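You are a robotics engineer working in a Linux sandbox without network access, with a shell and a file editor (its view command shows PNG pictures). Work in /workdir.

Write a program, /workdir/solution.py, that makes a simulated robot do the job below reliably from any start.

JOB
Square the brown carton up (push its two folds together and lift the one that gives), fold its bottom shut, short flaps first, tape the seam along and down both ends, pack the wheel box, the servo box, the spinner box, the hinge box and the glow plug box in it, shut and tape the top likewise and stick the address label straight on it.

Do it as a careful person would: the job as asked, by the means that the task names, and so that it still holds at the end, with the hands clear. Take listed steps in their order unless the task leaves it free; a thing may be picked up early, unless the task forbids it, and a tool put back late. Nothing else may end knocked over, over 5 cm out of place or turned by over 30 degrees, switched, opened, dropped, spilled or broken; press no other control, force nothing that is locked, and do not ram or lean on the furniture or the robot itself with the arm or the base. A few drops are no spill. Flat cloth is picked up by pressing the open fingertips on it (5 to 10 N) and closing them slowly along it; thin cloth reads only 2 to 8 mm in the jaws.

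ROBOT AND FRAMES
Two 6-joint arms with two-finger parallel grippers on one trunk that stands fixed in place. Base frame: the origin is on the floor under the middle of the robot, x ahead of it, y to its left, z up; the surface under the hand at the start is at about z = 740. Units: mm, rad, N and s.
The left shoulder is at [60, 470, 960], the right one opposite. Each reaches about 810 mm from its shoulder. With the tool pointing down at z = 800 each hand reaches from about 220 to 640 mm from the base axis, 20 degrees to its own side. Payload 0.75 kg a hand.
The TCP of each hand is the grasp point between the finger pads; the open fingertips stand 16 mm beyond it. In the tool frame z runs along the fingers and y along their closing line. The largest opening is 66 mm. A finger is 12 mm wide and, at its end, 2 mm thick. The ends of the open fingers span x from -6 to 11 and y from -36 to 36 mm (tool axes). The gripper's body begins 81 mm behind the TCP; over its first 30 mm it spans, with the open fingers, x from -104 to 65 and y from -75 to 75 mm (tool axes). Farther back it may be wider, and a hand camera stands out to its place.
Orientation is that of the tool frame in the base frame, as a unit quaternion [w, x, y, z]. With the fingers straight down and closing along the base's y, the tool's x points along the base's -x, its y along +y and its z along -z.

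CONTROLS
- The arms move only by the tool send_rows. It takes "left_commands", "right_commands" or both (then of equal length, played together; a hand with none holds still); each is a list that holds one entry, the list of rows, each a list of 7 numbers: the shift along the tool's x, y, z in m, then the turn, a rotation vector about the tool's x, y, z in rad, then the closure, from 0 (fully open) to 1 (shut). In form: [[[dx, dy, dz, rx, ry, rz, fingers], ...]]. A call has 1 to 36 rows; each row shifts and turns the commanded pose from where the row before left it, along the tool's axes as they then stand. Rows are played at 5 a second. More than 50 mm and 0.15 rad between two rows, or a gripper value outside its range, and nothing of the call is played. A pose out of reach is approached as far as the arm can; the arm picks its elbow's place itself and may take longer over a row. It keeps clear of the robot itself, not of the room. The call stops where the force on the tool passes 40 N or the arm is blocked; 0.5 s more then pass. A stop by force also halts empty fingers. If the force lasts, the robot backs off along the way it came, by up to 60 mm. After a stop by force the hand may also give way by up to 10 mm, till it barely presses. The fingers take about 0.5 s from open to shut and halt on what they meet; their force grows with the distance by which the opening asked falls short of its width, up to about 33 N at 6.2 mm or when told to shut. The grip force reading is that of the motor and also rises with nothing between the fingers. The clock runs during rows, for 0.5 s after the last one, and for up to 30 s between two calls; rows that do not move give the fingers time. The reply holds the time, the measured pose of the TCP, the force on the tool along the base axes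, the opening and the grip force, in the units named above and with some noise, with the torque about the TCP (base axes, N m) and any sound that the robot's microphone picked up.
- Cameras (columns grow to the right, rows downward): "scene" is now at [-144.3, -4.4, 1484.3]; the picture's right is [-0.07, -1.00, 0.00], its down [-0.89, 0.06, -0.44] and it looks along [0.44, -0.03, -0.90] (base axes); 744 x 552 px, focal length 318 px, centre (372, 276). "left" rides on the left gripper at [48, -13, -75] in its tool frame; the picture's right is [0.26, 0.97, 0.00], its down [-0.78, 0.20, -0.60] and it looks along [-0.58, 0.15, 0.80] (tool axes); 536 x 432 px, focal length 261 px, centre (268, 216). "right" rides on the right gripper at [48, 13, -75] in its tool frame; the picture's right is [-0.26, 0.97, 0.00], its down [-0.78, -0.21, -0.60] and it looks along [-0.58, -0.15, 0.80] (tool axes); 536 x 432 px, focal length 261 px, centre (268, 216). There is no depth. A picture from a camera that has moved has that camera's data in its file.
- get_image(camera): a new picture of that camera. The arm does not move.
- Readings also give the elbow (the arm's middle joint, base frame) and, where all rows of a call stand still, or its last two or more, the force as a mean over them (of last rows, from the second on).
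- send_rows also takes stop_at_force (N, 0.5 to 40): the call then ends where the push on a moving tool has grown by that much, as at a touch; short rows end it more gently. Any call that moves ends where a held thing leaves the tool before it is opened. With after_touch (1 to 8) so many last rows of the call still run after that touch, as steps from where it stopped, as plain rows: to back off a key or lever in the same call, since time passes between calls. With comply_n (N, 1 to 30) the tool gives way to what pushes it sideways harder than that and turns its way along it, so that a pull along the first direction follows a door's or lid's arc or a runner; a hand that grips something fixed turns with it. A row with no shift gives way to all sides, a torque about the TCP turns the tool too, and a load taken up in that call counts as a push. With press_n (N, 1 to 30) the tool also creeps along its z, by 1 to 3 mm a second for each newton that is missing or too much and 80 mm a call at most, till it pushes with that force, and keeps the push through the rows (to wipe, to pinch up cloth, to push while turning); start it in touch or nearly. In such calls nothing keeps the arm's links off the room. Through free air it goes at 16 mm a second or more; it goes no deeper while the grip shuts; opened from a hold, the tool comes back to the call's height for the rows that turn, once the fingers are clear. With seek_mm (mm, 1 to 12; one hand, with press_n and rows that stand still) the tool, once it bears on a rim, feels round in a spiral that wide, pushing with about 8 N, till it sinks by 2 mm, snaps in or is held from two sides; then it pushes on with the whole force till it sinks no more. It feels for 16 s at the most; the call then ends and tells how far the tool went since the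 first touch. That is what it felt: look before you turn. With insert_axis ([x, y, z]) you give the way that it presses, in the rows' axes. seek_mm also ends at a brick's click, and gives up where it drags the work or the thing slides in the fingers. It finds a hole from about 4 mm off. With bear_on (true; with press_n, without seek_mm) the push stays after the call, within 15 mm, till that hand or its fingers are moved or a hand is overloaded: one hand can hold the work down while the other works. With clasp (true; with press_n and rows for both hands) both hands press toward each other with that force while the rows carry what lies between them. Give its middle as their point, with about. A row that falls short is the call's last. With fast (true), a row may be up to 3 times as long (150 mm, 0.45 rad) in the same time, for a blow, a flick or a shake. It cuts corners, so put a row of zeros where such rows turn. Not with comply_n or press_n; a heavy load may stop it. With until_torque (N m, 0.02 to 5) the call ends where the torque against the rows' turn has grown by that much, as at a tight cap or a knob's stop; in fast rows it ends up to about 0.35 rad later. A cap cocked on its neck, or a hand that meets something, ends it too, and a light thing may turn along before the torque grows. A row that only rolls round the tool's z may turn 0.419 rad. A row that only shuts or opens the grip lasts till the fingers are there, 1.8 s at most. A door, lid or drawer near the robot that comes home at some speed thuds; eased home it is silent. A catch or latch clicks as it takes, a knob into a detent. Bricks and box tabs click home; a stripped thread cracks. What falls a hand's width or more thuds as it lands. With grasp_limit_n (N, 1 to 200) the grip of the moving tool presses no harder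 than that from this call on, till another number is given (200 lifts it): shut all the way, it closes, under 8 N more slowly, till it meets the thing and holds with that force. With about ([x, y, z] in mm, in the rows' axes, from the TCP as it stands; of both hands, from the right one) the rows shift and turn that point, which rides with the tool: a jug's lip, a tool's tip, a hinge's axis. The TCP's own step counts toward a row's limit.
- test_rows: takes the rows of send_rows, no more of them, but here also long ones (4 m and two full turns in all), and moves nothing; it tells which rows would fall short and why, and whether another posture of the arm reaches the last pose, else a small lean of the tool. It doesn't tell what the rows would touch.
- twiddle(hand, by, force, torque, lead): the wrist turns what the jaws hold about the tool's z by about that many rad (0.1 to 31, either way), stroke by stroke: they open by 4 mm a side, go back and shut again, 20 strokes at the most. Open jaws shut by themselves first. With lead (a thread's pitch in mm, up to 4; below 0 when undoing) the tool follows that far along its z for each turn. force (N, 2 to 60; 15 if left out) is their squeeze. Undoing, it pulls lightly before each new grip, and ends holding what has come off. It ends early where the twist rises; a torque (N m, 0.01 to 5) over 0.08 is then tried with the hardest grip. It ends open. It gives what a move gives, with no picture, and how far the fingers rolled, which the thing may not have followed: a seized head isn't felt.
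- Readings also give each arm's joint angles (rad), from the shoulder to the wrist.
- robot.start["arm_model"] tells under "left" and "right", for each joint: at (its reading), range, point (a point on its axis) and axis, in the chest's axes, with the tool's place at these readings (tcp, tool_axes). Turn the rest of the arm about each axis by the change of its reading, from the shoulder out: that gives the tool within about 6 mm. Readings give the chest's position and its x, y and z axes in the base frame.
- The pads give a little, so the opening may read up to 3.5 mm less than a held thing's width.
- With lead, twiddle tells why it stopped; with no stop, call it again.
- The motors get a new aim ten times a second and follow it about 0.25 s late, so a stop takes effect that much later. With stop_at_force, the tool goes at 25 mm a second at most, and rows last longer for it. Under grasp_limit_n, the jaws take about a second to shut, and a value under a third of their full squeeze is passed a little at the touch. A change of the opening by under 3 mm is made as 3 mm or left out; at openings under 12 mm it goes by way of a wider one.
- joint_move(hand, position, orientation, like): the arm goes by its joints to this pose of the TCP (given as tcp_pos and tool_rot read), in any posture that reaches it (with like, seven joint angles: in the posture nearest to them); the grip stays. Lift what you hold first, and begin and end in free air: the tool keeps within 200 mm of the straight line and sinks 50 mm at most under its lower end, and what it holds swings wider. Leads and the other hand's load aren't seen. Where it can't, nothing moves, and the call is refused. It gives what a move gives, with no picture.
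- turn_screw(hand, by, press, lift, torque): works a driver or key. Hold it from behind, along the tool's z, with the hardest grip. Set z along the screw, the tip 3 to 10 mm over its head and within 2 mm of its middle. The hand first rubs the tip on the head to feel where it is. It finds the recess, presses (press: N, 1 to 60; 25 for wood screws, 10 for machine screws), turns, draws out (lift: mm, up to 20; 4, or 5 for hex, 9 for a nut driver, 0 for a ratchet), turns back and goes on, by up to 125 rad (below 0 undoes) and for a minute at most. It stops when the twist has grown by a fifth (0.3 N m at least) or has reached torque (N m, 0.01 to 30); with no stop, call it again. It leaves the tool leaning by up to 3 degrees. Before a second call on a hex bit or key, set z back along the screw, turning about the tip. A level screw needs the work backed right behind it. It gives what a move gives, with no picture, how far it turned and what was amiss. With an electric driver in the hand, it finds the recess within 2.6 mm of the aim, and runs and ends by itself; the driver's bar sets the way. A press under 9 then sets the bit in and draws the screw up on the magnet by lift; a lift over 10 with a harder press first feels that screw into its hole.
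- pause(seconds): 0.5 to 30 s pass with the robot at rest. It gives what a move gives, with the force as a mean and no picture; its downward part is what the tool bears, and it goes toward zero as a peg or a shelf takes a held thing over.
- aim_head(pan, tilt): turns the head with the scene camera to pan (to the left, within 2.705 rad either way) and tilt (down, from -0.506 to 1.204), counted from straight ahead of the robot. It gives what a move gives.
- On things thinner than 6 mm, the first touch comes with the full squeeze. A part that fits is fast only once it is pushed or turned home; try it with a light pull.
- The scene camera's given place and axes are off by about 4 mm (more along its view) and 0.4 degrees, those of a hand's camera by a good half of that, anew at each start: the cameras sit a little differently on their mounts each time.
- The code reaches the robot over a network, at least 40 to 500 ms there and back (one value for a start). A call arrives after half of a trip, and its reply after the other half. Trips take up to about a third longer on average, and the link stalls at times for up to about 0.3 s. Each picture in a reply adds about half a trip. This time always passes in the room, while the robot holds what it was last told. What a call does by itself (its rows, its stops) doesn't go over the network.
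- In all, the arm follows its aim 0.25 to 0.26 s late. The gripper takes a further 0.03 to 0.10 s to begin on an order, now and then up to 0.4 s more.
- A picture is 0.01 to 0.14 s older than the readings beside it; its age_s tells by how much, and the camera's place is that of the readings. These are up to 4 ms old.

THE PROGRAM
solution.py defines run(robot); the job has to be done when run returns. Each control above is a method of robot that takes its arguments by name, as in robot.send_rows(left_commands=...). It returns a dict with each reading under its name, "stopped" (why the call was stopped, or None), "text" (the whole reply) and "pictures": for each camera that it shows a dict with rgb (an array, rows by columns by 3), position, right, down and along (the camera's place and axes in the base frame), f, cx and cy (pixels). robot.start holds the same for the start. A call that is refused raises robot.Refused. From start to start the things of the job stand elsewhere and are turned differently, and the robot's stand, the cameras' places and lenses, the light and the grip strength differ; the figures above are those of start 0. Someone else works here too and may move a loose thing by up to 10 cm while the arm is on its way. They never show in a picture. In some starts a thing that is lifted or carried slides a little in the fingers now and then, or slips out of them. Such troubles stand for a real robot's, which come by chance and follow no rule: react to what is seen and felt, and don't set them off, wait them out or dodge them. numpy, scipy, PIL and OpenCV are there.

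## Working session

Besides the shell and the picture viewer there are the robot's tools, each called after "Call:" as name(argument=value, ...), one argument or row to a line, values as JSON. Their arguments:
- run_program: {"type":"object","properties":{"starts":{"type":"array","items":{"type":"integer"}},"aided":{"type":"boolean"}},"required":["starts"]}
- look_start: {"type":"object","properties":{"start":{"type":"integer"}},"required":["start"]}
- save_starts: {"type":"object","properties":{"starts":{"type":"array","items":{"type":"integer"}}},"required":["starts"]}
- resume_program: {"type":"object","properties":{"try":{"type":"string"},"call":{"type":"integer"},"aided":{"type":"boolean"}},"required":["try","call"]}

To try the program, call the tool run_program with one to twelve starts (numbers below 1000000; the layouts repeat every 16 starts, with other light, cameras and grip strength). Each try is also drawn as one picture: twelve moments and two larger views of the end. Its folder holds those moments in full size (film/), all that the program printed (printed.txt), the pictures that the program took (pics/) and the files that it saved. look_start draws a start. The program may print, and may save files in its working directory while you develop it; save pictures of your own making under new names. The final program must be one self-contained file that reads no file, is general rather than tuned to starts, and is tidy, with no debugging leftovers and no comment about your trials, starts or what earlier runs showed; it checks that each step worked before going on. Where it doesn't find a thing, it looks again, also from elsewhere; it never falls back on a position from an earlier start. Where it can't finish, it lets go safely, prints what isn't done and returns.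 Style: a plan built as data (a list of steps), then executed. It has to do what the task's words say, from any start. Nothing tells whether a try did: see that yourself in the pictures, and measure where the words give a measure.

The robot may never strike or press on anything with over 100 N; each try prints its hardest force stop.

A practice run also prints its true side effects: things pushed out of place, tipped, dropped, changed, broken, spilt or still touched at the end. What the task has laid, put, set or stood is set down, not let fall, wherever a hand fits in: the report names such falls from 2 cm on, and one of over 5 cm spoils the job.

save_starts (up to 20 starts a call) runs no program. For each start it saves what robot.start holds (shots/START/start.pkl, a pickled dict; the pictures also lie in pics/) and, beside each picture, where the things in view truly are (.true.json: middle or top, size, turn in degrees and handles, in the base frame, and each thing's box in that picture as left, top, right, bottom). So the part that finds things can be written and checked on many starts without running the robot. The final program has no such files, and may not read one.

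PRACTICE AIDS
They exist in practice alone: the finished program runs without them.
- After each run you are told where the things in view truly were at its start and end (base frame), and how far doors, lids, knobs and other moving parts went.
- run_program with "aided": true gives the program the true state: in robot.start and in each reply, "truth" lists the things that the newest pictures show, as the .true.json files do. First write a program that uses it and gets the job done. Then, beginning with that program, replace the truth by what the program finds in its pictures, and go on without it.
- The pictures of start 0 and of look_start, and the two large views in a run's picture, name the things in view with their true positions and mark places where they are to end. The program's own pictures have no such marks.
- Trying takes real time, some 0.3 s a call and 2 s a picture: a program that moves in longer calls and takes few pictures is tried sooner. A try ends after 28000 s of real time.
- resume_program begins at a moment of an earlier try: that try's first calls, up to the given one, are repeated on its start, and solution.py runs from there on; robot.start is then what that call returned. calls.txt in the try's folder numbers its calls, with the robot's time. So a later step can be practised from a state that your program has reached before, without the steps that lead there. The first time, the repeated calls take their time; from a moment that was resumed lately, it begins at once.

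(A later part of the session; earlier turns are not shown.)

```bash
cd /workdir && cat src/10_core.py
```

```text
from collections import namedtuple
from copy import copy
from itertools import product

import cv2
import numpy as np
from scipy.optimize import least_squares
from scipy.spatial import cKDTree
from scipy.spatial.transform import Rotation

# Lengths are in mm, angles in rad unless a name or call says degrees. A pose is a 4x4 matrix.

PI = np.pi
X, Y, Z = np.eye(3)
rad, deg = np.radians, np.degrees
norm = np.linalg.norm

BENCH = 740.0


class Trouble(Exception):
    """A step cannot be carried out or has not worked."""


# ---------------------------------------------------------------- geometry

def vec(*values):
    return np.array(values, float)


def unit(v):
    return np.asarray(v, float) / norm(v)


def wrap(angle, period=2 * PI):
    return (angle + period / 2) % period - period / 2


def rot(turn):
    return cv2.Rodrigues(np.asarray(turn, float))[0]


def rot_x(a):
    c, s = np.cos(a), np.sin(a)
    return np.array([[1, 0, 0], [0, c, -s], [0, s, c]])


def rot_y(a):
    c, s = np.cos(a), np.sin(a)
    return np.array([[c, 0, s], [0, 1, 0], [-s, 0, c]])


def rot_z(a):
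    c, s = np.cos(a), np.sin(a)
    return np.array([[c, -s, 0], [s, c, 0], [0, 0, 1]])


def turn_of(matrix):
    return Rotation.from_matrix(matrix[:3, :3]).as_rotvec()


def pose(place=(0, 0, 0), axes=np.eye(3)):
    result = np.eye(4)
    result[:3, :3], result[:3, 3] = axes, place
    return result


def inverse(p):
    return pose(-p[:3, :3].T @ p[:3, 3], p[:3, :3].T)


def apply(p, points):
    return np.asarray(points, float) @ p[:3, :3].T + p[:3, 3]


def shifted(p, by):
    return pose(p[:3, 3] + by, p[:3, :3])


def turned(p, turn, about):
    return pose(about, rot(turn)) @ pose(-np.asarray(about, float)) @ p


def blend(a, b, share):
    return pose(a[:3, 3] + share * (b[:3, 3] - a[:3, 3]), a[:3, :3] @ rot(share * turn_of(inverse(a) @ b)))


def gap(a, b):
    """Distance and angle between two poses."""
    return norm(a[:3, 3] - b[:3, 3]), norm(turn_of(inverse(a) @ b))


def between(keys, parts=4):
    """Rows of numbers in even steps from each key row to the next."""
    keys = np.array(keys, float)
    return [keys[0]] + [a + (b - a) * (k + 1) / parts for a, b in zip(keys, keys[1:]) for k in range(parts)]


def heading(angle):
    return vec(np.cos(angle), np.sin(angle), 0)


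def yaw_of(v):
    return np.arctan2(v[1], v[0])


def tool_axes(along, x=None, y=None):
    """Tool axes with the fingers along a direction, and its x or its y as near as can be to a given one."""
    z = unit(along)
    x = unit(np.cross(y, z)) if x is None else unit(x - z * (x @ z))
    return np.column_stack([x, np.cross(z, x), z])


def tool_at(point, axes, tip=(0, 0, 0)):
    """The tool pose that puts a point of the tool (given in its own frame) at a point in the room."""
    return pose(point - axes @ np.asarray(tip, float), axes)


def spins(angles, axis):
    """Rotation matrices about one base axis, for an array of angles."""
    i, j = (axis + 1) % 3, (axis + 2) % 3
    m = np.zeros(angles.shape + (3, 3))
    m[..., axis, axis], m[..., i, i], m[..., j, j] = 1, np.cos(angles), np.cos(angles)
    m[..., j, i], m[..., i, j] = np.sin(angles), -np.sin(angles)
    return m


def box_distance(frame, half, points):
    """Signed distance of points from a box."""
    beyond = np.abs(apply(inverse(frame), points)) - half
    return norm(np.maximum(beyond, 0), axis=-1) + np.minimum(beyond.max(-1), 0)


def block(low, high, frame=np.eye(4)):
    """A box as its frame and half sizes, from two opposite corners in some frame."""
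    return frame @ pose((vec(*high) + low) / 2), (vec(*high) - low) / 2


# ---------------------------------------------------------------- one arm

STAND = block((-420, -900, 0), (178, 900, 833))
UPPER_ARM, FOREARM, HAND = vec(59.55, 0, 300), 300.0, 199.75
JOINT_LOW = vec(-3.054, -1.815, 0.035, -3.054, -1.832, -3.054)
JOINT_HIGH = vec(3.054, 1.221, 3.106, 3.054, 2.199, 3.054)
FULL_OPENING = 66.0


def hand_balls(width):
    """Balls (x, y, z, radius in the tool frame) that cover a hand."""
    fingers = [(2, side * (width / 2 + out), z, radius) for side in (1, -1)
               for out, z, radius in ((1, 11, 9), (5, -8, 14), (10, -33, 20), (14, -61, 27))]
    rail = [(x, y, -96, 25) for x in (-12, 17) for y in (-57, -19, 19, 57)]
    cameras = [(-82, 0, -112, 40), (-45, 0, -120, 26), (48, 0, -85, 28)]
    return np.array(fingers + rail + cameras + [(0, 0, z, 42) for z in (-135, -170, -200)], float)


class Arm:
    """Kinematics, calibration and friction model of one arm. Joint vectors are as the motors read them."""

    def __init__(self, side, start):
        self.side = side
        self.sign = 1 if side == 'right' else -1
        self.shoulder = vec(*start['arm_model'][side]['point'][1]) + vec(*start['chest position']).round()
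        self.errors = np.zeros(18)  # joint zeros (6), base shift and turn (6), camera shift and turn (6)
        self.take(start)
        self.restart()
        self.closure = 0.0
        self.hold(None)

    def take(self, reply):
        w, x, y, z = reply[self.side + '_tool_rot']
        self.read_pose = pose(reply[self.side + '_tcp_pos'], Rotation.from_quat([x, y, z, w]).as_matrix())
        self.joints = np.delete(reply[self.side + '_joint angles'], 2)
        self.width = reply[self.side + '_width']

    def hold(self, name, balls=()):
        """Notes what the hand carries, and balls (x, y, z, radius in the tool frame) that cover it."""
        self.held, self.load = name, np.reshape(balls, (-1, 4))

    def restart(self):
        """The commanded pose has become the measured one."""
        self.commanded = self.read_pose.copy()
        self.aim = self.joints.copy()
        self.lean = np.zeros(6)
        self.trim = np.zeros(6)

    def chain(self, q):
        """Elbow, wrist and tool pose of the ideal arm."""
        s = self.sign
        upper = rot_z(s * q[0]) @ rot_y(q[1])
        fore = upper @ rot_y(q[2])
        elbow = self.shoulder + upper @ UPPER_ARM
        wrist = elbow + FOREARM * fore[:, 2]
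        axes = fore @ rot_z(s * q[3]) @ rot_y(q[4]) @ rot_z(s * q[5])
        return elbow, wrist, pose(wrist + HAND * axes[:, 2], axes)

    def ideal(self, q):
        return self.chain(q)[2]

    def balls(self, q, width=None):
        """Centres and radii of balls that cover the arm and its load, for an array of joint vectors."""
        q, s = q + self.errors[:6], self.sign
        upper = spins(s * q[..., 0], 2) @ spins(q[..., 1], 1)
        fore = upper @ spins(q[..., 2], 1)
        axes = fore @ spins(s * q[..., 3], 2) @ spins(q[..., 4], 1) @ spins(s * q[..., 5], 2)
        above = self.shoulder + vec(0.5, 0.75, 1)[:, None] * (upper @ UPPER_ARM)[..., None, :]
        links = above[..., -1:, :] + np.linspace(60, FOREARM, 5)[:, None] * fore[..., None, :, 2]
        hand = np.vstack([hand_balls(self.width if width is None else width), self.load])
        held = links[..., -1:, :] + (hand[:, :3] + HAND * Z) @ np.swapaxes(axes, -1, -2)
        centres = apply(self.base_error(self.errors), np.concatenate([above, links, held], -2))
        return centres, np.r_[[48] * 3, [40] * 5, hand[:, 3]]

    def base_error(self, errors):
        return shifted(turned(np.eye(4), errors[9:12], self.shoulder), errors[6:9])

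    def true(self, q, errors=None):
        errors = self.errors if errors is None else errors
        return self.base_error(errors) @ self.ideal(q + errors[:6])

    @property
    def at(self):
        """Where the tool truly is."""
        return self.true(self.joints) @ inverse(self.ideal(self.joints)) @ self.read_pose

    @property
    def goal(self):
        """Where the tool is meant to be."""
        return self.true(self.aim)

    def postures(self, target):
        """The joint vectors (wrist bent one way or the other) that put the tool at a true pose."""
        p, s = inverse(self.base_error(self.errors)) @ target, self.sign
        w = p[:3, 3] - HAND * p[:3, 2] - self.shoulder
        upper = norm(UPPER_ARM)
        cosine = (w @ w - upper ** 2 - FOREARM ** 2) / (2 * upper * FOREARM)
        if abs(cosine) > 0.995:
            return []
        bend, kink = np.arccos(cosine), np.arctan2(UPPER_ARM[0], UPPER_ARM[2])
        slope = np.arctan2(np.hypot(w[0], w[1]), w[2])
        lift = slope - np.arctan2(FOREARM * np.sin(bend), upper + FOREARM * np.cos(bend)) - kink
        m = (rot_z(yaw_of(w)) @ rot_y(lift + bend + kink)).T @ p[:3, :3]
        return [vec(s * yaw_of(w), lift, bend + kink, s * np.arctan2(k * m[1, 2], k * m[0, 2]),
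                    k * np.arccos(np.clip(m[2, 2], -1, 1)), s * np.arctan2(k * m[2, 1], -k * m[2, 0]))
                - self.errors[:6] for k in (1, -1)]

    @staticmethod
    def slack(q):
        return min((q - JOINT_LOW).min(), (JOINT_HIGH - q).min())

    def follow(self, poses, q=None):
        """The joints along a run of true poses, or None where the arm cannot follow it."""
        q, track = self.aim if q is None else q, []
        for p in poses:
            options = [q + wrap(option - q) for option in self.postures(p)]
            if not options:
                return None
            q = min(options, key=lambda option: np.abs(option - q).sum())
            if self.slack(q) < 0.02:
                return None
            track.append(q)
        return track

    def ways(self, poses):
        """The joint tracks by which the arm can follow a run of true poses, each with how awkward it is."""
        if not poses or not all(self.postures(p) for p in poses):
            return []
        dense = poses[:1] + [blend(a, b, k / 3) for a, b in zip(poses, poses[1:]) for k in (1, 2, 3)]
        tracks = filter(None, (self.follow(dense, wrap(q)) for q in self.postures(poses[0])))
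        return [(self.awkwardness(np.array(track)), np.array(track)) for track in tracks]

    def awkwardness(self, track):
        travel = np.abs(np.diff(track, axis=0, prepend=[self.aim])).sum()
        cramped, straight = 0.25 - self.slack(track), 0.35 - np.abs(track[:, 4]).min()
        stretched = 0.55 - track[:, 2].min()
        return 0.3 * travel + 30 * max(0, cramped) + 30 * max(0, straight) + 15 * max(0, stretched)

    def command_for(self, q):
        """Aims at these joints; returns the joints to command, given that each trails by its friction."""
        self.lean = np.clip(self.lean + (q - self.aim) / 0.0015, -1, 1)
        self.aim = q
        reach = norm((self.chain(q)[1] - self.shoulder)[:2])
        rising = vec(-3, 2, 0, -3, -2, -4)
        falling = vec(2, 18 + 0.048 * reach, 15, 4, 4.5, 2)
        lag = (rising + falling + self.lean * (rising - falling)) / 2000
        return np.clip(q - lag - self.trim, JOINT_LOW + 0.004, JOINT_HIGH - 0.004)


# ---------------------------------------------------------------- both arms and the head

ROW_TIME, ROWS_PER_CALL = 0.2, 36
MARGIN = 25.0


def closure_for(width):
    return float(np.clip(1 - width / FULL_OPENING, 0, 1))


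def choices(**values):
    """All combinations of some named values, each with a handicap that grows the later its values are listed."""
    combinations = product(*(enumerate(listed) for listed in values.values()))
    table = [(sum(rank for rank, _ in combination), dict(zip(values, (value for _, value in combination))))
             for combination in combinations]
    return sorted(table, key=lambda entry: entry[0])


# Something that one hand does, or two in step. make(cell, arm, **option) gives a hand's run of poses; two hands take
# the same of the shared options. On their way the hands keep clear of all that they are not meant to touch.
Motion = namedtuple('Motion', 'make sides width touched shared options')
# One way for an arm to make a motion: the option taken, its run of poses, its joint track and what it costs.
Way = namedtuple('Way', 'option run track cost')
BOTH = 'left right'


def motion(sides, width, touched=('carton',), shared=choices(), **options):
    return lambda make: Motion(make, sides.split(), width, touched, shared, choices(**options))


def legs(ways, first, last=None):
    """Part of each arm's run."""
    return {arm: way.run[first:last] for arm, way in ways.items()}


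class Body:
    """Moves the arms to true poses."""

    def __init__(self, robot):
        self.robot = robot
        self.left, self.right = Arm('left', robot.start), Arm('right', robot.start)
        self.arms = (self.left, self.right)
        self.heard = ''

    def surroundings(self):
        return {'bench': block((-500, -1500, 0), (1300, 1500, BENCH - 20)), 'own stand': STAND,
                'own head': block((-320, -150, 1380), (-60, 150, 1600))}

    def obstacles(self, *touched):
        """Everything known that the hands have to keep clear of, as boxes by name."""
        return {name: box for name, box in self.surroundings().items() if name not in touched}

    def other(self, arm):
        return self.left if arm is self.right else self.right

    def call(self, control, **arguments):
        try:
            reply = getattr(self.robot, control)(**arguments)
        except self.robot.Refused as refusal:
            raise Trouble(f'{control} was refused: {refusal}')
        if 'left_tcp_pos' in reply:
            for arm in self.arms:
                arm.take(reply)
        self.heard += ''.join(line for line in reply['text'].splitlines() if line.startswith('heard'))
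        return reply

    def wait(self, seconds):
        self.call('pause', seconds=seconds)

    def go_by_joints(self, arm, q):
        target = arm.ideal(q)
        x, y, z, w = Rotation.from_matrix(target[:3, :3]).as_quat().tolist()
        reply = self.call('joint_move', hand=arm.side, position=target[:3, 3].tolist(), orientation=[w, x, y, z],
                          like=np.insert(q, 2, 0).tolist())
        arm.restart()
        if reply['stopped']:
            raise Trouble(f"the {arm.side} arm was stopped: {reply['stopped']}")
        arm.commanded = target

    def anchor(self, arm):
        """Makes the commanded pose known again, with the hand in free air."""
        self.go_by_joints(arm, arm.joints - vec(0, 0.015, 0.005, 0, 0, 0))

    def play(self, tracks, widths=None):
        """Plays joint tracks, one entry a row."""
        count = max(len(track) for track in tracks.values())
        poses, closures, strides = {}, {}, []
        for arm, track in tracks.items():
            track = list(track) + [track[-1]] * (count - len(track))
            strides.append(np.abs(np.diff(track, axis=0, prepend=[arm.aim])).max(1))
            poses[arm] = [arm.commanded] + [arm.ideal(arm.command_for(q)) for q in track]
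            width = (widths or {}).get(arm)
            closures[arm] = ([arm.closure] * count if width is None else
                             [closure_for(w) for w in np.broadcast_to(width, count)])
        rows = {arm: [] for arm in tracks}
        for i in range(count):
            steps = [gap(p[i], p[i + 1]) for p in poses.values()]
            parts = int(max(*(max(d / 49, a / 0.147) for d, a in steps), np.max(strides, 0)[i] / 0.28)) + 1
            for arm, p in poses.items():
                for k in range(parts):
                    step = inverse(blend(p[i], p[i + 1], k / parts)) @ blend(p[i], p[i + 1], (k + 1) / parts)
                    rows[arm].append([*(step[:3, 3] / 1000).tolist(), *turn_of(step).tolist(), closures[arm][i]])
        for first in range(0, len(rows[arm]), ROWS_PER_CALL):
            commands = {arm.side + '_commands': [rows[arm][first:first + ROWS_PER_CALL]] for arm in tracks}
            reply = self.call('send_rows', **commands)
            for arm in tracks:
                arm.closure = commands[arm.side + '_commands'][0][-1][6]
            stop = reply['stopped'] or next((key for key in reply if 'out of reach' in key), None)
            if stop:
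                for arm in tracks:
                    arm.restart()
                raise Trouble(f'a move was cut short: {stop}')
        for arm in tracks:
            arm.commanded = poses[arm][-1]

    def move(self, routes, speed=150, widths=None, dwell=0):
        """Follows routes of true poses in straight lines, the arms keeping step.
        The speed, and a hand's width, is one number or one for each pose of the route."""
        routes = {arm: [arm.goal] + (route if isinstance(route, list) else [route]) for arm, route in routes.items()}
        poses, done = {arm: [] for arm in routes}, []
        count = max(len(route) for route in routes.values()) - 1
        for i, pace in enumerate(np.broadcast_to(speed, count)):
            ends = {arm: (route[min(i, len(route) - 1)], route[min(i + 1, len(route) - 1)])
                    for arm, route in routes.items()}
            time = max(max(d / pace, a / 0.65) for d, a in (gap(*leg) for leg in ends.values()))
            shares = np.linspace(0, 1, max(1, int(np.ceil(time / ROW_TIME - 0.05))) + 1)[1:]
            done += list(i + shares)
            for arm, leg in ends.items():
                poses[arm] += [blend(*leg, share) for share in shares]
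        tracks = {arm: arm.follow(poses[arm]) for arm in routes}
        for arm, track in tracks.items():
            if track is None:
                raise Trouble(f'the {arm.side} arm cannot reach {routes[arm][-1][:3, 3].round()}')
        widths = {arm: np.interp(done + done[-1:] * dwell, 1 + np.arange(np.size(w)), np.ravel(w))
                  for arm, w in (widths or {}).items()}
        self.play({arm: track + [track[-1]] * dwell for arm, track in tracks.items()}, widths)

    def grip(self, widths, rows=4):
        self.play({arm: [arm.aim] * rows for arm in widths}, widths)

    def settle(self, *arms, within=1.2, tries=2):
        """Works off what is left between where the hands are and where they are meant to be."""
        for _ in range(tries):
            off = [arm for arm in arms if gap(arm.at, arm.goal)[0] > within]
            if not off:
                return
            for arm in off:
                miss = arm.joints - arm.aim
                moved = np.abs(miss) > 0.0012
                same_way = moved & (np.sign(-miss) == np.sign(arm.lean))
                arm.trim = np.clip(arm.trim + np.where(same_way, miss, 0), -0.06, 0.06)
                arm.lean = np.where(moved, np.sign(-miss), arm.lean)
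            self.play({arm: [arm.aim] * 2 for arm in off})

    def gaps(self, arm, track, width, obstacles, others):
        """How near an arm's track comes to each obstacle, and to the other arm on its track."""
        centres, radii = arm.balls(track, width)
        gaps = {name: (box_distance(*box, centres) - radii).min() for name, box in obstacles.items()}
        if len(others):
            far_centres, far_radii = self.other(arm).balls(np.array(others), width)
            spans = norm(centres[::3, :, None] - far_centres[::3, None], axis=-1) - radii[:, None] - far_radii
            gaps['other arm'] = spans.min()
        return gaps

    def best_way(self, arm, make, options, width, obstacles, others=()):
        """Of the runs that the options give, the one that suits the arm best and leaves it most room."""
        best = None
        for handicap, option in options:
            if best and handicap + 1 > best.cost:
                break
            run = make(self, arm, **option)
            for awkwardness, track in arm.ways(run):
                gaps = vec(*self.gaps(arm, track, width, obstacles, others).values())
                cost = handicap + awkwardness + 0.4 * np.maximum(0, 12 - gaps).sum()
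                if gaps.min() > -12 and (best is None or cost < best.cost):
                    best = Way(option, run, track, cost)
        return best

    def weigh(self, action, **details):
        """The least cost at which a motion can be made, and each arm's way in it."""
        arms, obstacles = [getattr(self, side) for side in action.sides], self.obstacles(*action.touched)
        least, best = np.inf, None
        for handicap, common in action.shared:
            if handicap + 2 > least:
                break
            ways, others = {}, [self.other(arms[0]).aim] if len(arms) == 1 else ()
            for arm in arms:
                options = [(rank, {**option, **common, **details}) for rank, option in action.options]
                way = self.best_way(arm, action.make, options, action.width, obstacles, others)
                if not way:
                    break
                ways[arm], others = way, way.track
            cost = handicap + sum(way.cost for way in ways.values())
            if len(ways) == len(arms) and cost < least:
                least, best = cost, ways
        return least, best

    def choose(self, action, **details):
        ways = self.weigh(action, **details)[1]
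        if not ways:
            raise Trouble(f'no way is found for the {action.make.__name__.replace("_", " ")}')
        return ways

    def supposing(self, **changes):
        """A copy to plan with, in which some things are otherwise."""
        supposed = copy(self)
        vars(supposed).update(changes)
        return supposed

    def visit(self, targets, widths=None):
        """Swings each hand that can get there to the best of some poses. Returns the arms that went."""
        ways = {arm: self.best_way(arm, lambda *_, target: [target], choices(target=poses), None, self.obstacles())
                for arm, poses in targets.items()}
        ways = {arm: way for arm, way in ways.items() if way}
        if ways:
            self.swing(ways, widths)
        return list(ways)

    def detour(self, arm, end, others):
        """A short, smooth curve of joint vectors to the end that keeps clear of everything known."""
        boxes = [*self.obstacles().values(), block((-500, -1500, 0), (1300, 1500, BENCH + 55))]
        far_centres, far_radii = self.other(arm).balls(np.array(others))
        far = cKDTree(far_centres.reshape(-1, 3))

        def clearance(q):
            centres, radii = arm.balls(q)
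            spans, which = far.query(centres, distance_upper_bound=150)
            gaps = [spans - np.take(far_radii, which, mode='wrap')] + [box_distance(*box, centres) for box in boxes]
            return (np.min(gaps, axis=0) - radii).min(-1)

        s = np.linspace(0, 1, 33)[:, None]
        straight = arm.aim + s * (end - arm.aim)
        bumps = np.hstack([3 * s * (1 - s) ** 2, 3 * s ** 2 * (1 - s)])
        first, last = clearance(straight[[0, -1]])
        wanted = np.minimum(MARGIN, np.minimum(first + 150 * s, last + 150 * (1 - s))).ravel()

        def judge(bends):
            curves = straight + bumps @ bends
            short = np.maximum(0, wanted - clearance(curves))
            beyond = np.maximum(0, np.maximum(JOINT_LOW + 0.02 - curves, curves - JOINT_HIGH + 0.02))
            length = norm(np.diff(curves, axis=1) * (2, 2, 1.5, 1, 1, 1), axis=2).sum(1)
            return length + 0.04 * short.sum(1) + 0.1 * short.max(1) + 50 * beyond.sum((1, 2)), short.max(1)

        dice = np.random.default_rng(0)
        best = np.zeros((2, 6))
        for spread in (0.3, 0.7, 1.2):
            if judge(best[None])[1][0] < 6:
                return straight + bumps @ best
            middle, scatter = np.tile(vec(0, -0.3, -0.1, 0, 0, 0), (2, 1)), np.full((2, 6), spread)
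            for _ in range(8):
                bends = np.concatenate([[best], middle + scatter * dice.normal(size=(31, 2, 6))])
                elite = bends[np.argsort(judge(bends)[0])[:6]]
                best, middle, scatter = elite[0], elite.mean(0), 0.5 * scatter + 0.5 * elite.std(0)
        if judge(best[None])[1][0] > MARGIN - 6:
            raise Trouble(f'the {arm.side} arm finds no free way to {arm.true(end)[:3, 3].round()}')
        return straight + bumps @ best

    def swing(self, ways, widths=None, speed=240, turning=0.7):
        """Goes through free air to where each arm's way begins."""
        tracks = {}
        for arm, way in ways.items():
            other = self.other(arm)
            others = tracks.get(other, [other.aim, ways[other].track[0] if other in ways else other.aim])
            curve = self.detour(arm, way.track[0], others)
            poses = [arm.ideal(q) for q in curve]
            steps = np.array([gap(a, b) for a, b in zip(poses, poses[1:])]) / (speed, turning)
            times = np.maximum(steps.max(1), np.abs(np.diff(curve, axis=0)).max(1) / (1.7 * turning))
            clock = np.r_[0, np.cumsum(times + 1e-6)]
            ticks = np.linspace(0, clock[-1], int(np.ceil(clock[-1] / ROW_TIME)) + 1)
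            tracks[arm] = np.column_stack([np.interp(ticks, clock, joint) for joint in curve.T])
        for arm, track in tracks.items():
            straight = np.flatnonzero(np.abs(track[:, 4]) < 0.25)
            if len(straight) and track[:, 4].min() < 0 < track[:, 4].max():
                # Rows cannot lead a wrist through its straight position, so the robot's joint move does that stretch.
                self.play({arm: track[:straight[0] + 1]}, widths)
                self.go_by_joints(arm, track[straight[-1]])
                tracks[arm] = track[straight[-1]:]
        self.play({arm: track[min(1, len(track) - 1):] for arm, track in tracks.items()}, widths)
        for arm in ways:
            if np.abs(arm.joints - arm.aim).max() > 0.3:
                self.go_by_joints(arm, arm.aim)
```

```bash
cd /workdir && cat src/20_sight.py src/30_finders.py
```

```text
# ---------------------------------------------------------------- pictures

class View:
    """A picture, where its camera truly was, and what stood in its way: balls (centres, radii) and boxes."""

    def __init__(self, picture, arm=None, balls=(np.zeros((0, 3)), np.zeros(0)), screens=(STAND,)):
        self.rgb = np.asarray(picture['rgb'], np.float32)
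        self.focal, self.middle = picture['f'], vec(picture['cx'], picture['cy'])
        axes = Rotation.from_matrix(np.column_stack([picture['right'], picture['down'], picture['along']]))
        self.pose = self.told = pose(picture['position'], axes.as_matrix())
        self.arm, self.balls, self.screens = arm, balls, screens
        self.doubtful = np.zeros(self.rgb.shape[:2], np.float32)
        if arm:
            self.joints = arm.joints.copy()
            self.residue = inverse(arm.ideal(arm.joints)) @ arm.read_pose
            self.mount = inverse(arm.read_pose) @ self.told
            self.pose = self.placed(arm.errors)

    def placed(self, errors):
        """The camera's pose under a guess at its errors (those of its arm, if it rides on one)."""
        if not self.arm:
            return self.told @ pose(errors[:3], rot(errors[3:]))
        mount = pose(self.mount[:3, 3] + errors[12:15], rot(errors[15:18]) @ self.mount[:3, :3])
        return self.arm.true(self.joints, errors) @ self.residue @ mount

    @property
    def eye(self):
        return self.pose[:3, 3]

    def project(self, points, camera=None):
        local = apply(inverse(self.pose if camera is None else camera), points)
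        return local[..., :2] / np.maximum(local[..., 2:], 1) * self.focal + self.middle

    def onto(self, pixel, height):
        """The point at some height that shows in a pixel."""
        ray = self.pose[:3, :3] @ np.r_[(pixel - self.middle) / self.focal, 1]
        return self.eye + ray * (height - self.eye[2]) / ray[2]

    def sees(self, points, margin=4):
        """Which points lie inside the picture and are not hidden."""
        pixels = self.project(points)
        inside = ((pixels > margin) & (pixels < vec(*self.rgb.shape[1::-1]) - margin)).all(-1)
        centres, radii = self.balls[0] - self.eye, self.balls[1]
        far = norm(points - self.eye, axis=-1, keepdims=True)
        depth = (points - self.eye) / far @ centres.T
        square = (centres ** 2).sum(1)
        blocked = (depth > 0) & (depth < far) & (square - depth ** 2 < radii ** 2) & (square > 2 * radii ** 2)
        return inside & ~blocked.any(-1) & ~self.screened(points) & (self.sample(pixels, self.doubtful) < 0.5)

    def screened(self, points):
        hidden = np.zeros(points.shape[:-1], bool)
        for frame, half in self.screens:
            eye = apply(inverse(frame), self.eye)
            rays = apply(inverse(frame), points) - eye + 1e-9
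            low, high = (-half - 3 - eye) / rays, (half + 3 - eye) / rays
            enter, leave = np.minimum(low, high).max(-1), np.maximum(low, high).min(-1)
            hidden |= (enter < leave) & (enter > 0) & (enter < 1)
        return hidden

    def sample(self, pixels, image):
        """The image's values at an array of pixel places; zero outside it."""
        places = np.float32(np.clip(pixels - 0.5, -9, 9999)).reshape(1, -1, 2)
        parts = [cv2.remap(image, places[:, i:i + 30000], None, cv2.INTER_LINEAR)[0]
                 for i in range(0, places.shape[1], 30000)]
        return np.concatenate(parts or [image[0, :0]]).reshape(pixels.shape[:-1] + image.shape[2:])

    def at(self, points, image):
        return self.sample(self.project(points), image)

    def covered_by(self, solids, margin=0):
        """1 for the pixels on which convex solids fall, or within some pixels of them."""
        mask = np.zeros(self.rgb.shape[:2], np.uint8)
        for pixels in np.clip(self.project(solids), -5000, 5000):
            cv2.fillConvexPoly(mask, cv2.convexHull(np.int32(pixels)), 1)
        return cv2.dilate(mask, np.ones((2 * margin + 1,) * 2, np.uint8))

    def profiles(self, pixels, normals, offsets, image):
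        """The image along short lines through the pixels, smoothed a little across them."""
        lines = pixels[:, None] + normals[:, None] * offsets[..., None]
        return sum(self.sample(lines + k * normals[:, None, ::-1] * (1, -1), image) for k in (-1, 0, 1)) / 3

    def balance(self, grey):
        """Works out colour measures, given the colour that the bare bench has in this camera."""
        red, green, blue = np.moveaxis(cv2.GaussianBlur(self.rgb, (0, 0), 0.6) / np.float32(grey), 2, 0)
        self.light = (red + green + blue) / 3
        a, b = red - (green + blue) / 2, 0.866 * (green - blue)
        self.hue, self.saturation = deg(np.arctan2(b, a)), np.hypot(a, b) / (self.light + 0.08)
        return self

    def tint(self, hue, spread, low, high):
        """0 to 1 for each pixel: how far its saturation goes from low to high, if it is near a hue (degrees)."""
        off = np.abs(wrap(self.hue - hue, 360))
        return np.float32(ramp(self.saturation, low, high) * ramp(off, 1.3 * spread, 0.7 * spread))


def ramp(values, low, high):
    return np.clip((values - low) / (high - low), 0, 1)


def peaks(scores, offsets):
    """For each row of scores, the offset of its peak and the score there (zero if the peak is at an end)."""
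    rows, best = np.arange(len(scores)), scores.argmax(1)
    k = np.clip(best, 1, len(offsets) - 2)
    a, b, c = (scores[rows, k + d] for d in (-1, 0, 1))
    share = np.clip(0.5 * (a - c) / np.minimum(a - 2 * b + c, -1e-6), -1, 1)
    return offsets[k] + share * (offsets[1] - offsets[0]), np.where(best == k, b, 0)


def grid(xs, ys, z=0):
    return np.array([(x, y, z) for x in xs for y in ys], float)


def on_bench(x, y, yaw):
    return pose((x, y, BENCH), rot_z(yaw))


def plan_of(frame):
    return vec(*frame[:2, 3], yaw_of(frame[:3, 0]))


# ---------------------------------------------------------------- fitting shapes to pictures
# A shape is an array of convex solids, each given by its corners.

SIGNS = np.array([(x, y, z) for x in (-1, 1) for y in (-1, 1) for z in (-1, 1)], float)


def cuboid(low, high):
    return (vec(*high) + low + SIGNS * (vec(*high) - low)) / 2


def outline(view, shape, count=150):
    """Points along a shape's outline, as weights on its corners, and the outward normals in the picture."""
    pixels = view.project(shape).reshape(-1, 2)
    hulls = [k * len(solid) + cv2.convexHull(np.float32(solid), returnPoints=False).ravel()
             for k, solid in enumerate(pixels.reshape(len(shape), -1, 2))]
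    starts, ends = np.concatenate(hulls), np.concatenate([np.roll(hull, -1) for hull in hulls])
    runs = pixels[ends] - pixels[starts]
    lengths = norm(runs, axis=1) + 1e-9
    normals = runs[:, ::-1] * (1, -1) / lengths[:, None]
    spacing = max(1.5, cv2.arcLength(cv2.convexHull(np.float32(pixels)), True) / count)
    counts = np.round(lengths / spacing).astype(int)
    edge = np.repeat(np.arange(len(counts)), counts)
    share = np.concatenate([(np.arange(n) + 0.5) / max(n, 1) for n in counts])
    weights = np.zeros((len(edge), len(pixels)))
    weights[np.arange(len(edge)), starts[edge]], weights[np.arange(len(edge)), ends[edge]] = 1 - share, share
    beside = view.project(weights @ shape.reshape(-1, 3)) + 0.2 * normals[edge]
    beyond = beside @ normals.T - (pixels[starts] * normals).sum(1)
    firsts = np.cumsum([0] + [len(hull) for hull in hulls[:-1]])
    free = (np.maximum.reduceat(beyond, firsts, axis=1) > 0).all(1)
    return weights[free], normals[edge][free]


def search(view, image, shape, frame, reach, yaws, step):
    """Shifts (by up to reach) and turns a shape's frame to where the image best shows it. Returns frame and score."""
    steps = np.arange(-reach, reach + 1e-6, step)
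    shifts = grid(steps, steps)
    best = frame, 0
    for yaw in yaws:
        trial = turned(frame, yaw * Z, frame[:3, 3])
        weights, normals = outline(view, apply(trial, shape), 70)
        points = weights @ apply(trial, shape).reshape(-1, 3)
        out = 1.2 * step * normals @ view.pose[:3, :2].T
        places = points + shifts[:, None]
        falls = view.at(places - out, image) - view.at(places + out, image)
        scores = (falls * ~view.screened(places + out)).mean(1) if len(points) else np.zeros(1)
        if scores.max() > best[1]:
            best = shifted(trial, shifts[scores.argmax()]), scores.max()
    return best


def edges_in(image):
    """A marker that finds where an image falls off near a shape's outline."""
    def mark(view, shape, reach):
        weights, normals = outline(view, shape)
        seen = view.sees(weights @ shape.reshape(-1, 3))
        weights, normals = weights[seen], normals[seen]
        if not seen.any():
            return weights, normals, normals, 0
        pixels = view.project(weights @ shape.reshape(-1, 3))
        offsets = np.arange(-reach - 2.5, reach + 2.51, 0.5)
        kernel = np.float32([[1, 2, 3, 3, 2, 0, -2, -3, -3, -2, -1]]) / 11
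        falls = cv2.filter2D(view.profiles(pixels, normals, offsets, image), -1, kernel)[:, 5:-5]
        shift, fall = peaks(falls - 0.1 * (offsets[5:-5] / reach) ** 2, offsets[5:-5])
        pixels = pixels + normals * shift[:, None]
        inner, outer = (view.sample(pixels + k * normals, view.light) for k in (-3, 3))
        found = (fall > 0.25) & (inner > 0) & (outer > 0)
        return weights[found], normals[found], pixels[found], seen.sum()
    return mark


def adjust(sights, model, guess, spread, reaches):
    """Fits values so that shapes match pictures. A sight is a view and a marker; model(values) gives a camera pose
    and a shape for each. Returns the values and, for each sight, how many marks agree and how many were in sight."""
    steps = np.zeros(len(guess))
    for reach in reaches:
        marks = []
        for (view, marker), (camera, shape) in zip(sights, model(guess + steps * spread)):
            view.pose = camera
            marks.append(marker(view, shape, reach))

        def misses(trial):
            placed = model(guess + trial * spread)
            return [((view.project(weights @ shape.reshape(-1, 3), camera) - pixels) * normals).sum(1)
                    for (view, _), (camera, shape), (weights, normals, pixels, _) in zip(sights, placed, marks)]

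        def softened(trial):
            miss, scale = np.concatenate(misses(trial)), max(0.8, reach / 5)
            return np.r_[np.sign(miss) * scale * np.sqrt(np.log1p((miss / scale) ** 2)), 1.5 * trial]

        steps = least_squares(softened, steps, max_nfev=6).x
    return guess + steps * spread, np.array([((np.abs(miss) < 1.5).sum(), mark[3])
                                             for miss, mark in zip(misses(steps), marks)])


def fit(pictures, shape, guess, spread, reaches=(8, 5, 3, 3)):
    """Fits the values of a shape to (view, image) pairs. Returns them and the share of its outline borne out."""
    def model(values):
        solids = shape(values)
        return [(view.pose, solids) for view, _ in pictures]

    sights = [(view, edges_in(image)) for view, image in pictures]
    values, counts = adjust(sights, model, vec(*guess), vec(*spread), reaches)
    return values, counts[:, 0].sum() / max(30, counts[:, 1].sum())


# ---------------------------------------------------------------- the carton
# Its frame lies in the middle of the walls: x along the seam, z toward the flaps that are worked on.

LENGTH, WIDTH, CARD = 220.0, 150.0, 3.5
LONG_HINGE, SHORT_HINGE, FLAP = 51.0, 47.0, 75.0
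LYING = np.column_stack([Y, -Z, -X])
FLAT = rad(2)


def carton_shape(corner=PI / 2, upper=(0, 0, 0, 0), lower=(0, 0, 0, 0)):
    """Walls and flaps (on the sides +y, -x, -y, +x), each flap folded inward by its angle."""
    long, short = LENGTH * X, WIDTH * heading(corner)
    corners = np.array([long + short, short - long, -long - short, long - short]) / 2
    slabs = []
    for k in range(4):
        a, b = corners[k], corners[(k + 1) % 4]
        along, hinge = unit(b - a), SHORT_HINGE if k % 2 else LONG_HINGE
        out = vec(along[1], -along[0], 0)
        slabs.append((a - hinge * Z, b - a, 2 * hinge * Z, CARD * out))
        for up, angle in ((Z, upper[k]), (-Z, lower[k])):
            c, s = np.cos(angle), np.sin(angle)
            slabs.append((a + hinge * up + 2 * along, b - a - 4 * along, FLAP * (c * up - s * out),
                          CARD * (c * out + s * up)))
    slabs = np.array(slabs)
    return slabs[:, :1] + (SIGNS + 1) / 2 @ slabs[:, 1:]


def lying(x, y, yaw, corner):
    """The frame of the carton as it lies on its front wall, bottom flaps toward the robot."""
    return on_bench(x, y, yaw) @ pose((CARD + WIDTH / 2 * np.sin(corner)) * Z, LYING)


def cardlike(view):
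    return view.tint(35, 22, 0.08, 0.3) * np.float32(ramp(view.saturation, 0.92, 0.72))


class Carton:
    """A state of the carton: its stance ('lying', 'bottom up' or 'upright'), its place (x, y, yaw), the angle at its
    corners, and how far the flaps at its upper end are folded inward."""

    def __init__(self, stance, plan, corner=PI / 2, flaps=(0, 0, 0, 0)):
        self.stance, self.plan, self.corner, self.flaps = stance, vec(*plan), corner, vec(*flaps)
        self.base = on_bench(*plan)
        height = LONG_HINGE + (1 if stance == 'upright' else FLAP)
        self.frame = lying(*plan, corner) if stance == 'lying' else shifted(self.base, height * Z)
        self.solids = carton_shape(corner, flaps, [PI / 2 if stance == 'upright' else 0] * 4)
        self.shape = apply(self.frame, self.solids)
        self.support = 0

    def but(self, **changes):
        return Carton(**{'stance': self.stance, 'plan': self.plan, 'corner': self.corner, 'flaps': self.flaps, **changes})

    @property
    def bounds(self):
        return block(self.solids.min((0, 1)), self.solids.max((0, 1)), self.frame)

    def fitted(self, view):
        """The like state that fits a picture best, with the share of its outline that the picture bears out."""
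        def state(values):
            return Carton(self.stance, values[:3], values[3], values[4:])

        give = [0.002] * 5 if self.corner <= FLAT else [0.15] + [0.03] * 4 if self.stance == 'lying' else [0.08] + [0.25] * 4
        values, support = fit([(view, cardlike(view))], lambda v: state(v).shape,
                              np.r_[self.plan, self.corner, self.flaps], [15, 15, 0.15] + give, (10, 6, 4, 3))
        found = state(values).but(corner=self.corner) if self.corner <= FLAT else state(values)
        found.support = support
        return found

    def sought(self, view):
        """The same, for a carton that may have been moved."""
        rough, _ = search(view, cv2.blur(cardlike(view), (5, 5)), apply(inverse(self.base), self.shape), self.base,
                          140, rad(np.arange(-48, 49, 6)), 7)
        return self.but(plan=plan_of(rough)).fitted(view)


def find_carton(view, likely):
    """The carton's state in a picture, given the states that it is likely to be in, or None."""
    found = max((guess.fitted(view) for guess in likely), key=lambda state: state.support)
    if found.support < 0.75:
        found = max([found] + [guess.sought(view) for guess in likely], key=lambda state: state.support)
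    return found if found.support > 0.6 else None


# ---------------------------------------------------------------- the mat, by which all cameras are calibrated

MAT_HALF, LINE_HALF = vec(142, 207, 0), vec(140.7, 205.7, 0)
MAT = cuboid(-MAT_HALF, MAT_HALF)[None]
LINE = np.vstack([grid((-1, 1), np.linspace(-0.96, 0.96, 44)), grid(np.linspace(-0.95, 0.95, 30), (-1, 1))])
ARM_ERRORS = np.r_[0.02, 0.015, 0.015, 0.05, 0.04, 0.04, [4] * 3, [0.004] * 3, [2] * 3, [0.003] * 3]
HEAD_ERRORS = vec(4, 4, 7, 0.006, 0.006, 0.006)


def bluish(view):
    return view.tint(215, 40, 0.1, 0.3)


def white_line(view, points, reach):
    """A marker that finds the mat's white line near the points where it is expected."""
    inward = -np.trunc(LINE) @ rot_z(yaw_of(points[1] - points[0]) - PI / 2).T
    pixels = view.project(points)
    runs = view.project(points + np.cross(inward, Z)) - pixels
    normals = runs[:, ::-1] * (1, -1) / (norm(runs, axis=1, keepdims=True) + 1e-9)
    scale = ((view.project(points + inward) - pixels) * normals).sum(1, keepdims=True)
    normals, beside = normals * np.sign(scale), np.maximum(2, 2.5 * np.abs(scale))
    offsets = np.arange(-reach, reach + 0.1, 0.5)
    on, inner, outer = (view.profiles(pixels, normals, offsets + k * beside, view.light) for k in (0, 1, -1))
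    on_mat = view.profiles(pixels, normals, offsets + 1.6 * beside, bluish(view)) > 0.5
    shift, height = peaks((2 * on - inner - outer) / (on + 0.05) * on_mat * (on > np.maximum(inner, outer)), offsets)
    seen = view.sees(points, -reach)
    found = (height > 0.15) & seen
    return np.eye(len(points))[found], normals[found], (pixels + normals * shift[:, None])[found], seen.sum()


def bench_grey(views):
    """The colour of the bare bench in some views of one camera."""
    spots = grid(range(250, 600, 12), range(-650, 500, 12), BENCH)
    colours = np.vstack([view.at(spots, view.rgb)[view.sees(spots)] for view in views])
    colours = colours[np.ptp(colours, axis=1) < 0.2 * colours.mean(1)]
    if len(colours) < 30:
        raise Trouble('a camera does not see the bench')
    light = colours.mean(1)
    return colours[(light >= np.percentile(light, 45)) & (light <= np.percentile(light, 75))].mean(0)


def find_mat(view):
    """The mat's rough frame in a picture of the head camera."""
    covered = np.maximum(bluish(view), 0.5 * cardlike(view))
    rough, _ = search(view, cv2.blur(covered, (5, 5)), MAT, on_bench(440, -80, 0), 220, rad(np.arange(-12, 13, 3)), 7)
    plan, support = fit([(view, bluish(view))], lambda p: apply(on_bench(*p), MAT), plan_of(rough), (30, 30, 0.1))
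    if support < 0.15:
        raise Trouble('the packing mat is not to be seen')
    return on_bench(*plan)


def calibrate(views, mat, flat):
    """Fits the errors of all cameras and both arms so that the mat's line and the flat carton fall where the views
    show them. Returns the mat's frame, the errors by camera, and by camera how many marks agree."""
    shape, names = carton_shape(FLAT), [view.arm.side if view.arm else 'scene' for view in views]

    def split(values):
        return {'scene': values[6:12], 'left': values[12:30], 'right': values[30:]}

    def model(values):
        line, carton = apply(on_bench(*values[:3]), LINE * LINE_HALF), apply(lying(*values[3:6], FLAT), shape)
        cameras = [view.placed(split(values)[name]) for view, name in zip(views, names)]
        return [(camera, part) for camera in cameras for part in (line, carton)]

    sights = [(view, marker) for view in views for marker in (white_line, edges_in(cardlike(view)))]
    values, counts = adjust(sights, model, np.r_[plan_of(mat), flat, np.zeros(42)],
                            np.r_[[10, 10, 0.02] * 2, HEAD_ERRORS, ARM_ERRORS, ARM_ERRORS], (32, 20, 10, 5, 3))
    agreeing = {name: counts[np.repeat(names, 2) == name, 0].sum() for name in set(names)}
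    return on_bench(*values[:3]), split(values), agreeing
# ---------------------------------------------------------------- the boxes, the tape gun and the label

BOXES = {'hinge box': (vec(58, 40, 20), 45), 'glow plug box': (vec(56, 36, 22), 3), 'wheel box': (vec(92, 50, 26), 138),
         'servo box': (vec(62, 45, 30), 223), 'spinner box': (vec(56, 42, 40), 20)}  # size and hue

# The gun's frame lies in its handle: x toward the roller, y toward the roll, z up as it lies on the bench.
ROLL_MIDDLE = vec(131, 27.3, 0)
ROLL = np.array([[ROLL_MIDDLE + 53.3 * heading(a) + z * Z for a in np.arange(32) * PI / 16 for z in (-25, 23)]])
HANDLE = np.array([[(x, s * y, k * z) for x in (-56, 70) for s in (1, -1) for k in (1, -1)
                    for y, z in ((10.5, 11.4), (6.5, 16.4))]])
GUN_HEIGHT = 29.0

# The label's frame lies in its middle, x toward its printed header.
LABEL_HALF, FEEDER_HEIGHT = vec(57, 38, 0), 74.0
LABEL_WHITE = cuboid((-57, -38, 0), (42.5, 38, 0))[None]
FEEDER = cuboid((-24, -58, -FEEDER_HEIGHT), (84, 58, -1.5))[None]


def densest(view, image, region, height, blur):
    """Where in a region (frame, half sizes) an image is fullest at some height over the bench, and how full."""
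    frame, half = region
    xs, ys = (np.arange(-h, h + 1, 3) for h in half)
    points = apply(frame, grid(xs, ys)).reshape(len(xs), len(ys), 3) * (1, 1, 0) + (BENCH + height) * Z
    plan = cv2.GaussianBlur(view.at(points, image) * view.sees(points), (0, 0), blur / 3)
    return points.reshape(-1, 3)[plan.argmax()], plan.max()


def filled(view, image, middle, radius):
    """The convex patch that the image's marks span within some distance of a point, and its middle at that height."""
    patch = np.zeros(image.shape, np.uint8)
    size = view.focal * radius / ((middle - view.eye) @ view.pose[:3, 2])
    cv2.circle(patch, view.project(middle).astype(int).tolist(), int(size), 1, -1)
    _, parts, stats, _ = cv2.connectedComponentsWithStats(patch * (image > 0.5))
    areas = stats[1:, cv2.CC_STAT_AREA]
    patch[:] = 0
    if len(areas):
        large = np.isin(parts, 1 + np.flatnonzero(areas > 0.1 * areas.max()))
        cv2.fillConvexPoly(patch, cv2.convexHull(cv2.findNonZero(np.uint8(large))), 1)
        middle = view.onto(np.argwhere(patch).mean(0)[::-1] + 0.5, middle[2])
    return cv2.GaussianBlur(np.float32(patch), (0, 0), 0.7), middle


def find_box(view, name, region, mat):
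    """A box's frame on the bench and its size as it lies (length, width, height), or None."""
    size, hue = BOXES[name]
    image = view.tint(hue, 8, 0.28, 0.42) if hue < 90 else view.tint(hue, 20, 0.18, 0.3)
    if hue > 200:
        on_mat = (view.covered_by(apply(mat, MAT * 1.04), 4) > 0) & (image > 0.5)
        if on_mat.any():
            image[on_mat & (view.saturation < 1.45 * min(np.median(view.saturation[on_mat]), 0.45))] = 0
    middle, fullness = densest(view, image, region, size[2] * 0.7, 14)
    if fullness < 0.12:
        return None
    middle = filled(view, image, middle, 0.8 * norm(size))[1]
    image, middle = filled(view, image, middle, 0.5 * norm(size) + 18)
    results = []
    for order, handicap in (((0, 1, 2), 0), ((0, 2, 1), 0.15), ((1, 2, 0), 0.15)):
        lie = size[list(order)]
        shape = cuboid(lie * (-0.5, -0.5, 0), lie * (0.5, 0.5, 1))[None]
        rough, _ = search(view, image, shape, on_bench(*middle[:2], 0), 21, rad(np.arange(0, 180, 10)), 3)
        plan, support = fit([(view, image)], lambda p: apply(on_bench(*p), shape), plan_of(rough), (10, 10, 0.2), (6, 3))
        results.append((support - handicap, on_bench(*plan), lie))
        if results[0][0] > 0.75:
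            break
    support, frame, lie = max(results, key=lambda result: result[0])
    return (frame, lie) if support > 0.45 else None


def gun_sights(view):
    return [(view, edges_in(view.tint(31, 9, 0.5, 0.75))), (view, edges_in(view.tint(217, 18, 0.15, 0.4)))]


def find_gun(view, region):
    """The frame of the tape gun as it lies on the bench, or None."""
    hub, fullness = densest(view, view.tint(217, 18, 0.45, 0.65), region, 52, 24)
    if fullness < 0.4:
        return None
    blue, yaws = view.tint(217, 18, 0.2, 0.4), rad(np.arange(-180, 180, 3))
    frames = [tool_at(hub - 23 * Z, rot_z(yaw), ROLL_MIDDLE) for yaw in yaws]
    spine = np.array([apply(frame, grid(range(-40, 61, 5), [0], 14)) for frame in frames])
    rough = plan_of(frames[np.argmax((view.at(spine, blue) * view.sees(spine)).sum(1))])

    def model(plan):
        frame = shifted(on_bench(*plan), GUN_HEIGHT * Z)
        return [(view.pose, apply(frame, ROLL)), (view.pose, apply(frame, HANDLE))]

    plan, counts = adjust(gun_sights(view), model, rough, vec(20, 20, 0.1), (16, 8, 4, 3) if view.arm else (5, 3, 2))
    if (counts[:, 0] < np.maximum(0.35 * counts[:, 1], 12)).any():
        return None
    return shifted(on_bench(*plan), GUN_HEIGHT * Z)


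def whitish(view):
    return np.float32(ramp(view.light, 1.05, 1.55) * ramp(view.saturation, 0.3, 0.2))


def find_label(view, region):
    """The frame of the label as it lies on its feeder, or None."""
    dark, white = np.float32(ramp(view.light, 0.9, 0.6)), whitish(view)
    size = int(view.focal * 16 / norm(region[0][:3, 3] - view.eye)) // 2 * 2 + 1
    white = cv2.morphologyEx(white, cv2.MORPH_CLOSE, np.ones((size, size), np.uint8))
    middle, fullness = densest(view, white, region, FEEDER_HEIGHT, 24)
    if fullness < 0.5:
        return None
    rough, _ = search(view, white, LABEL_WHITE, pose(middle), 36, rad(np.arange(-36, 37, 4)), 3)

    def model(plan):
        frame = shifted(on_bench(*plan), FEEDER_HEIGHT * Z)
        return [(view.pose, apply(frame, LABEL_WHITE)), (view.pose, apply(frame, FEEDER))]

    sights = [(view, edges_in(white)), (view, edges_in(dark))]
    plan, counts = adjust(sights, model, plan_of(rough), vec(10, 10, 0.1), (8, 4, 3) if view.arm else (4, 2))
    return shifted(on_bench(*plan), FEEDER_HEIGHT * Z) if counts[0, 0] > max(0.6 * counts[0, 1], 20) else None
```

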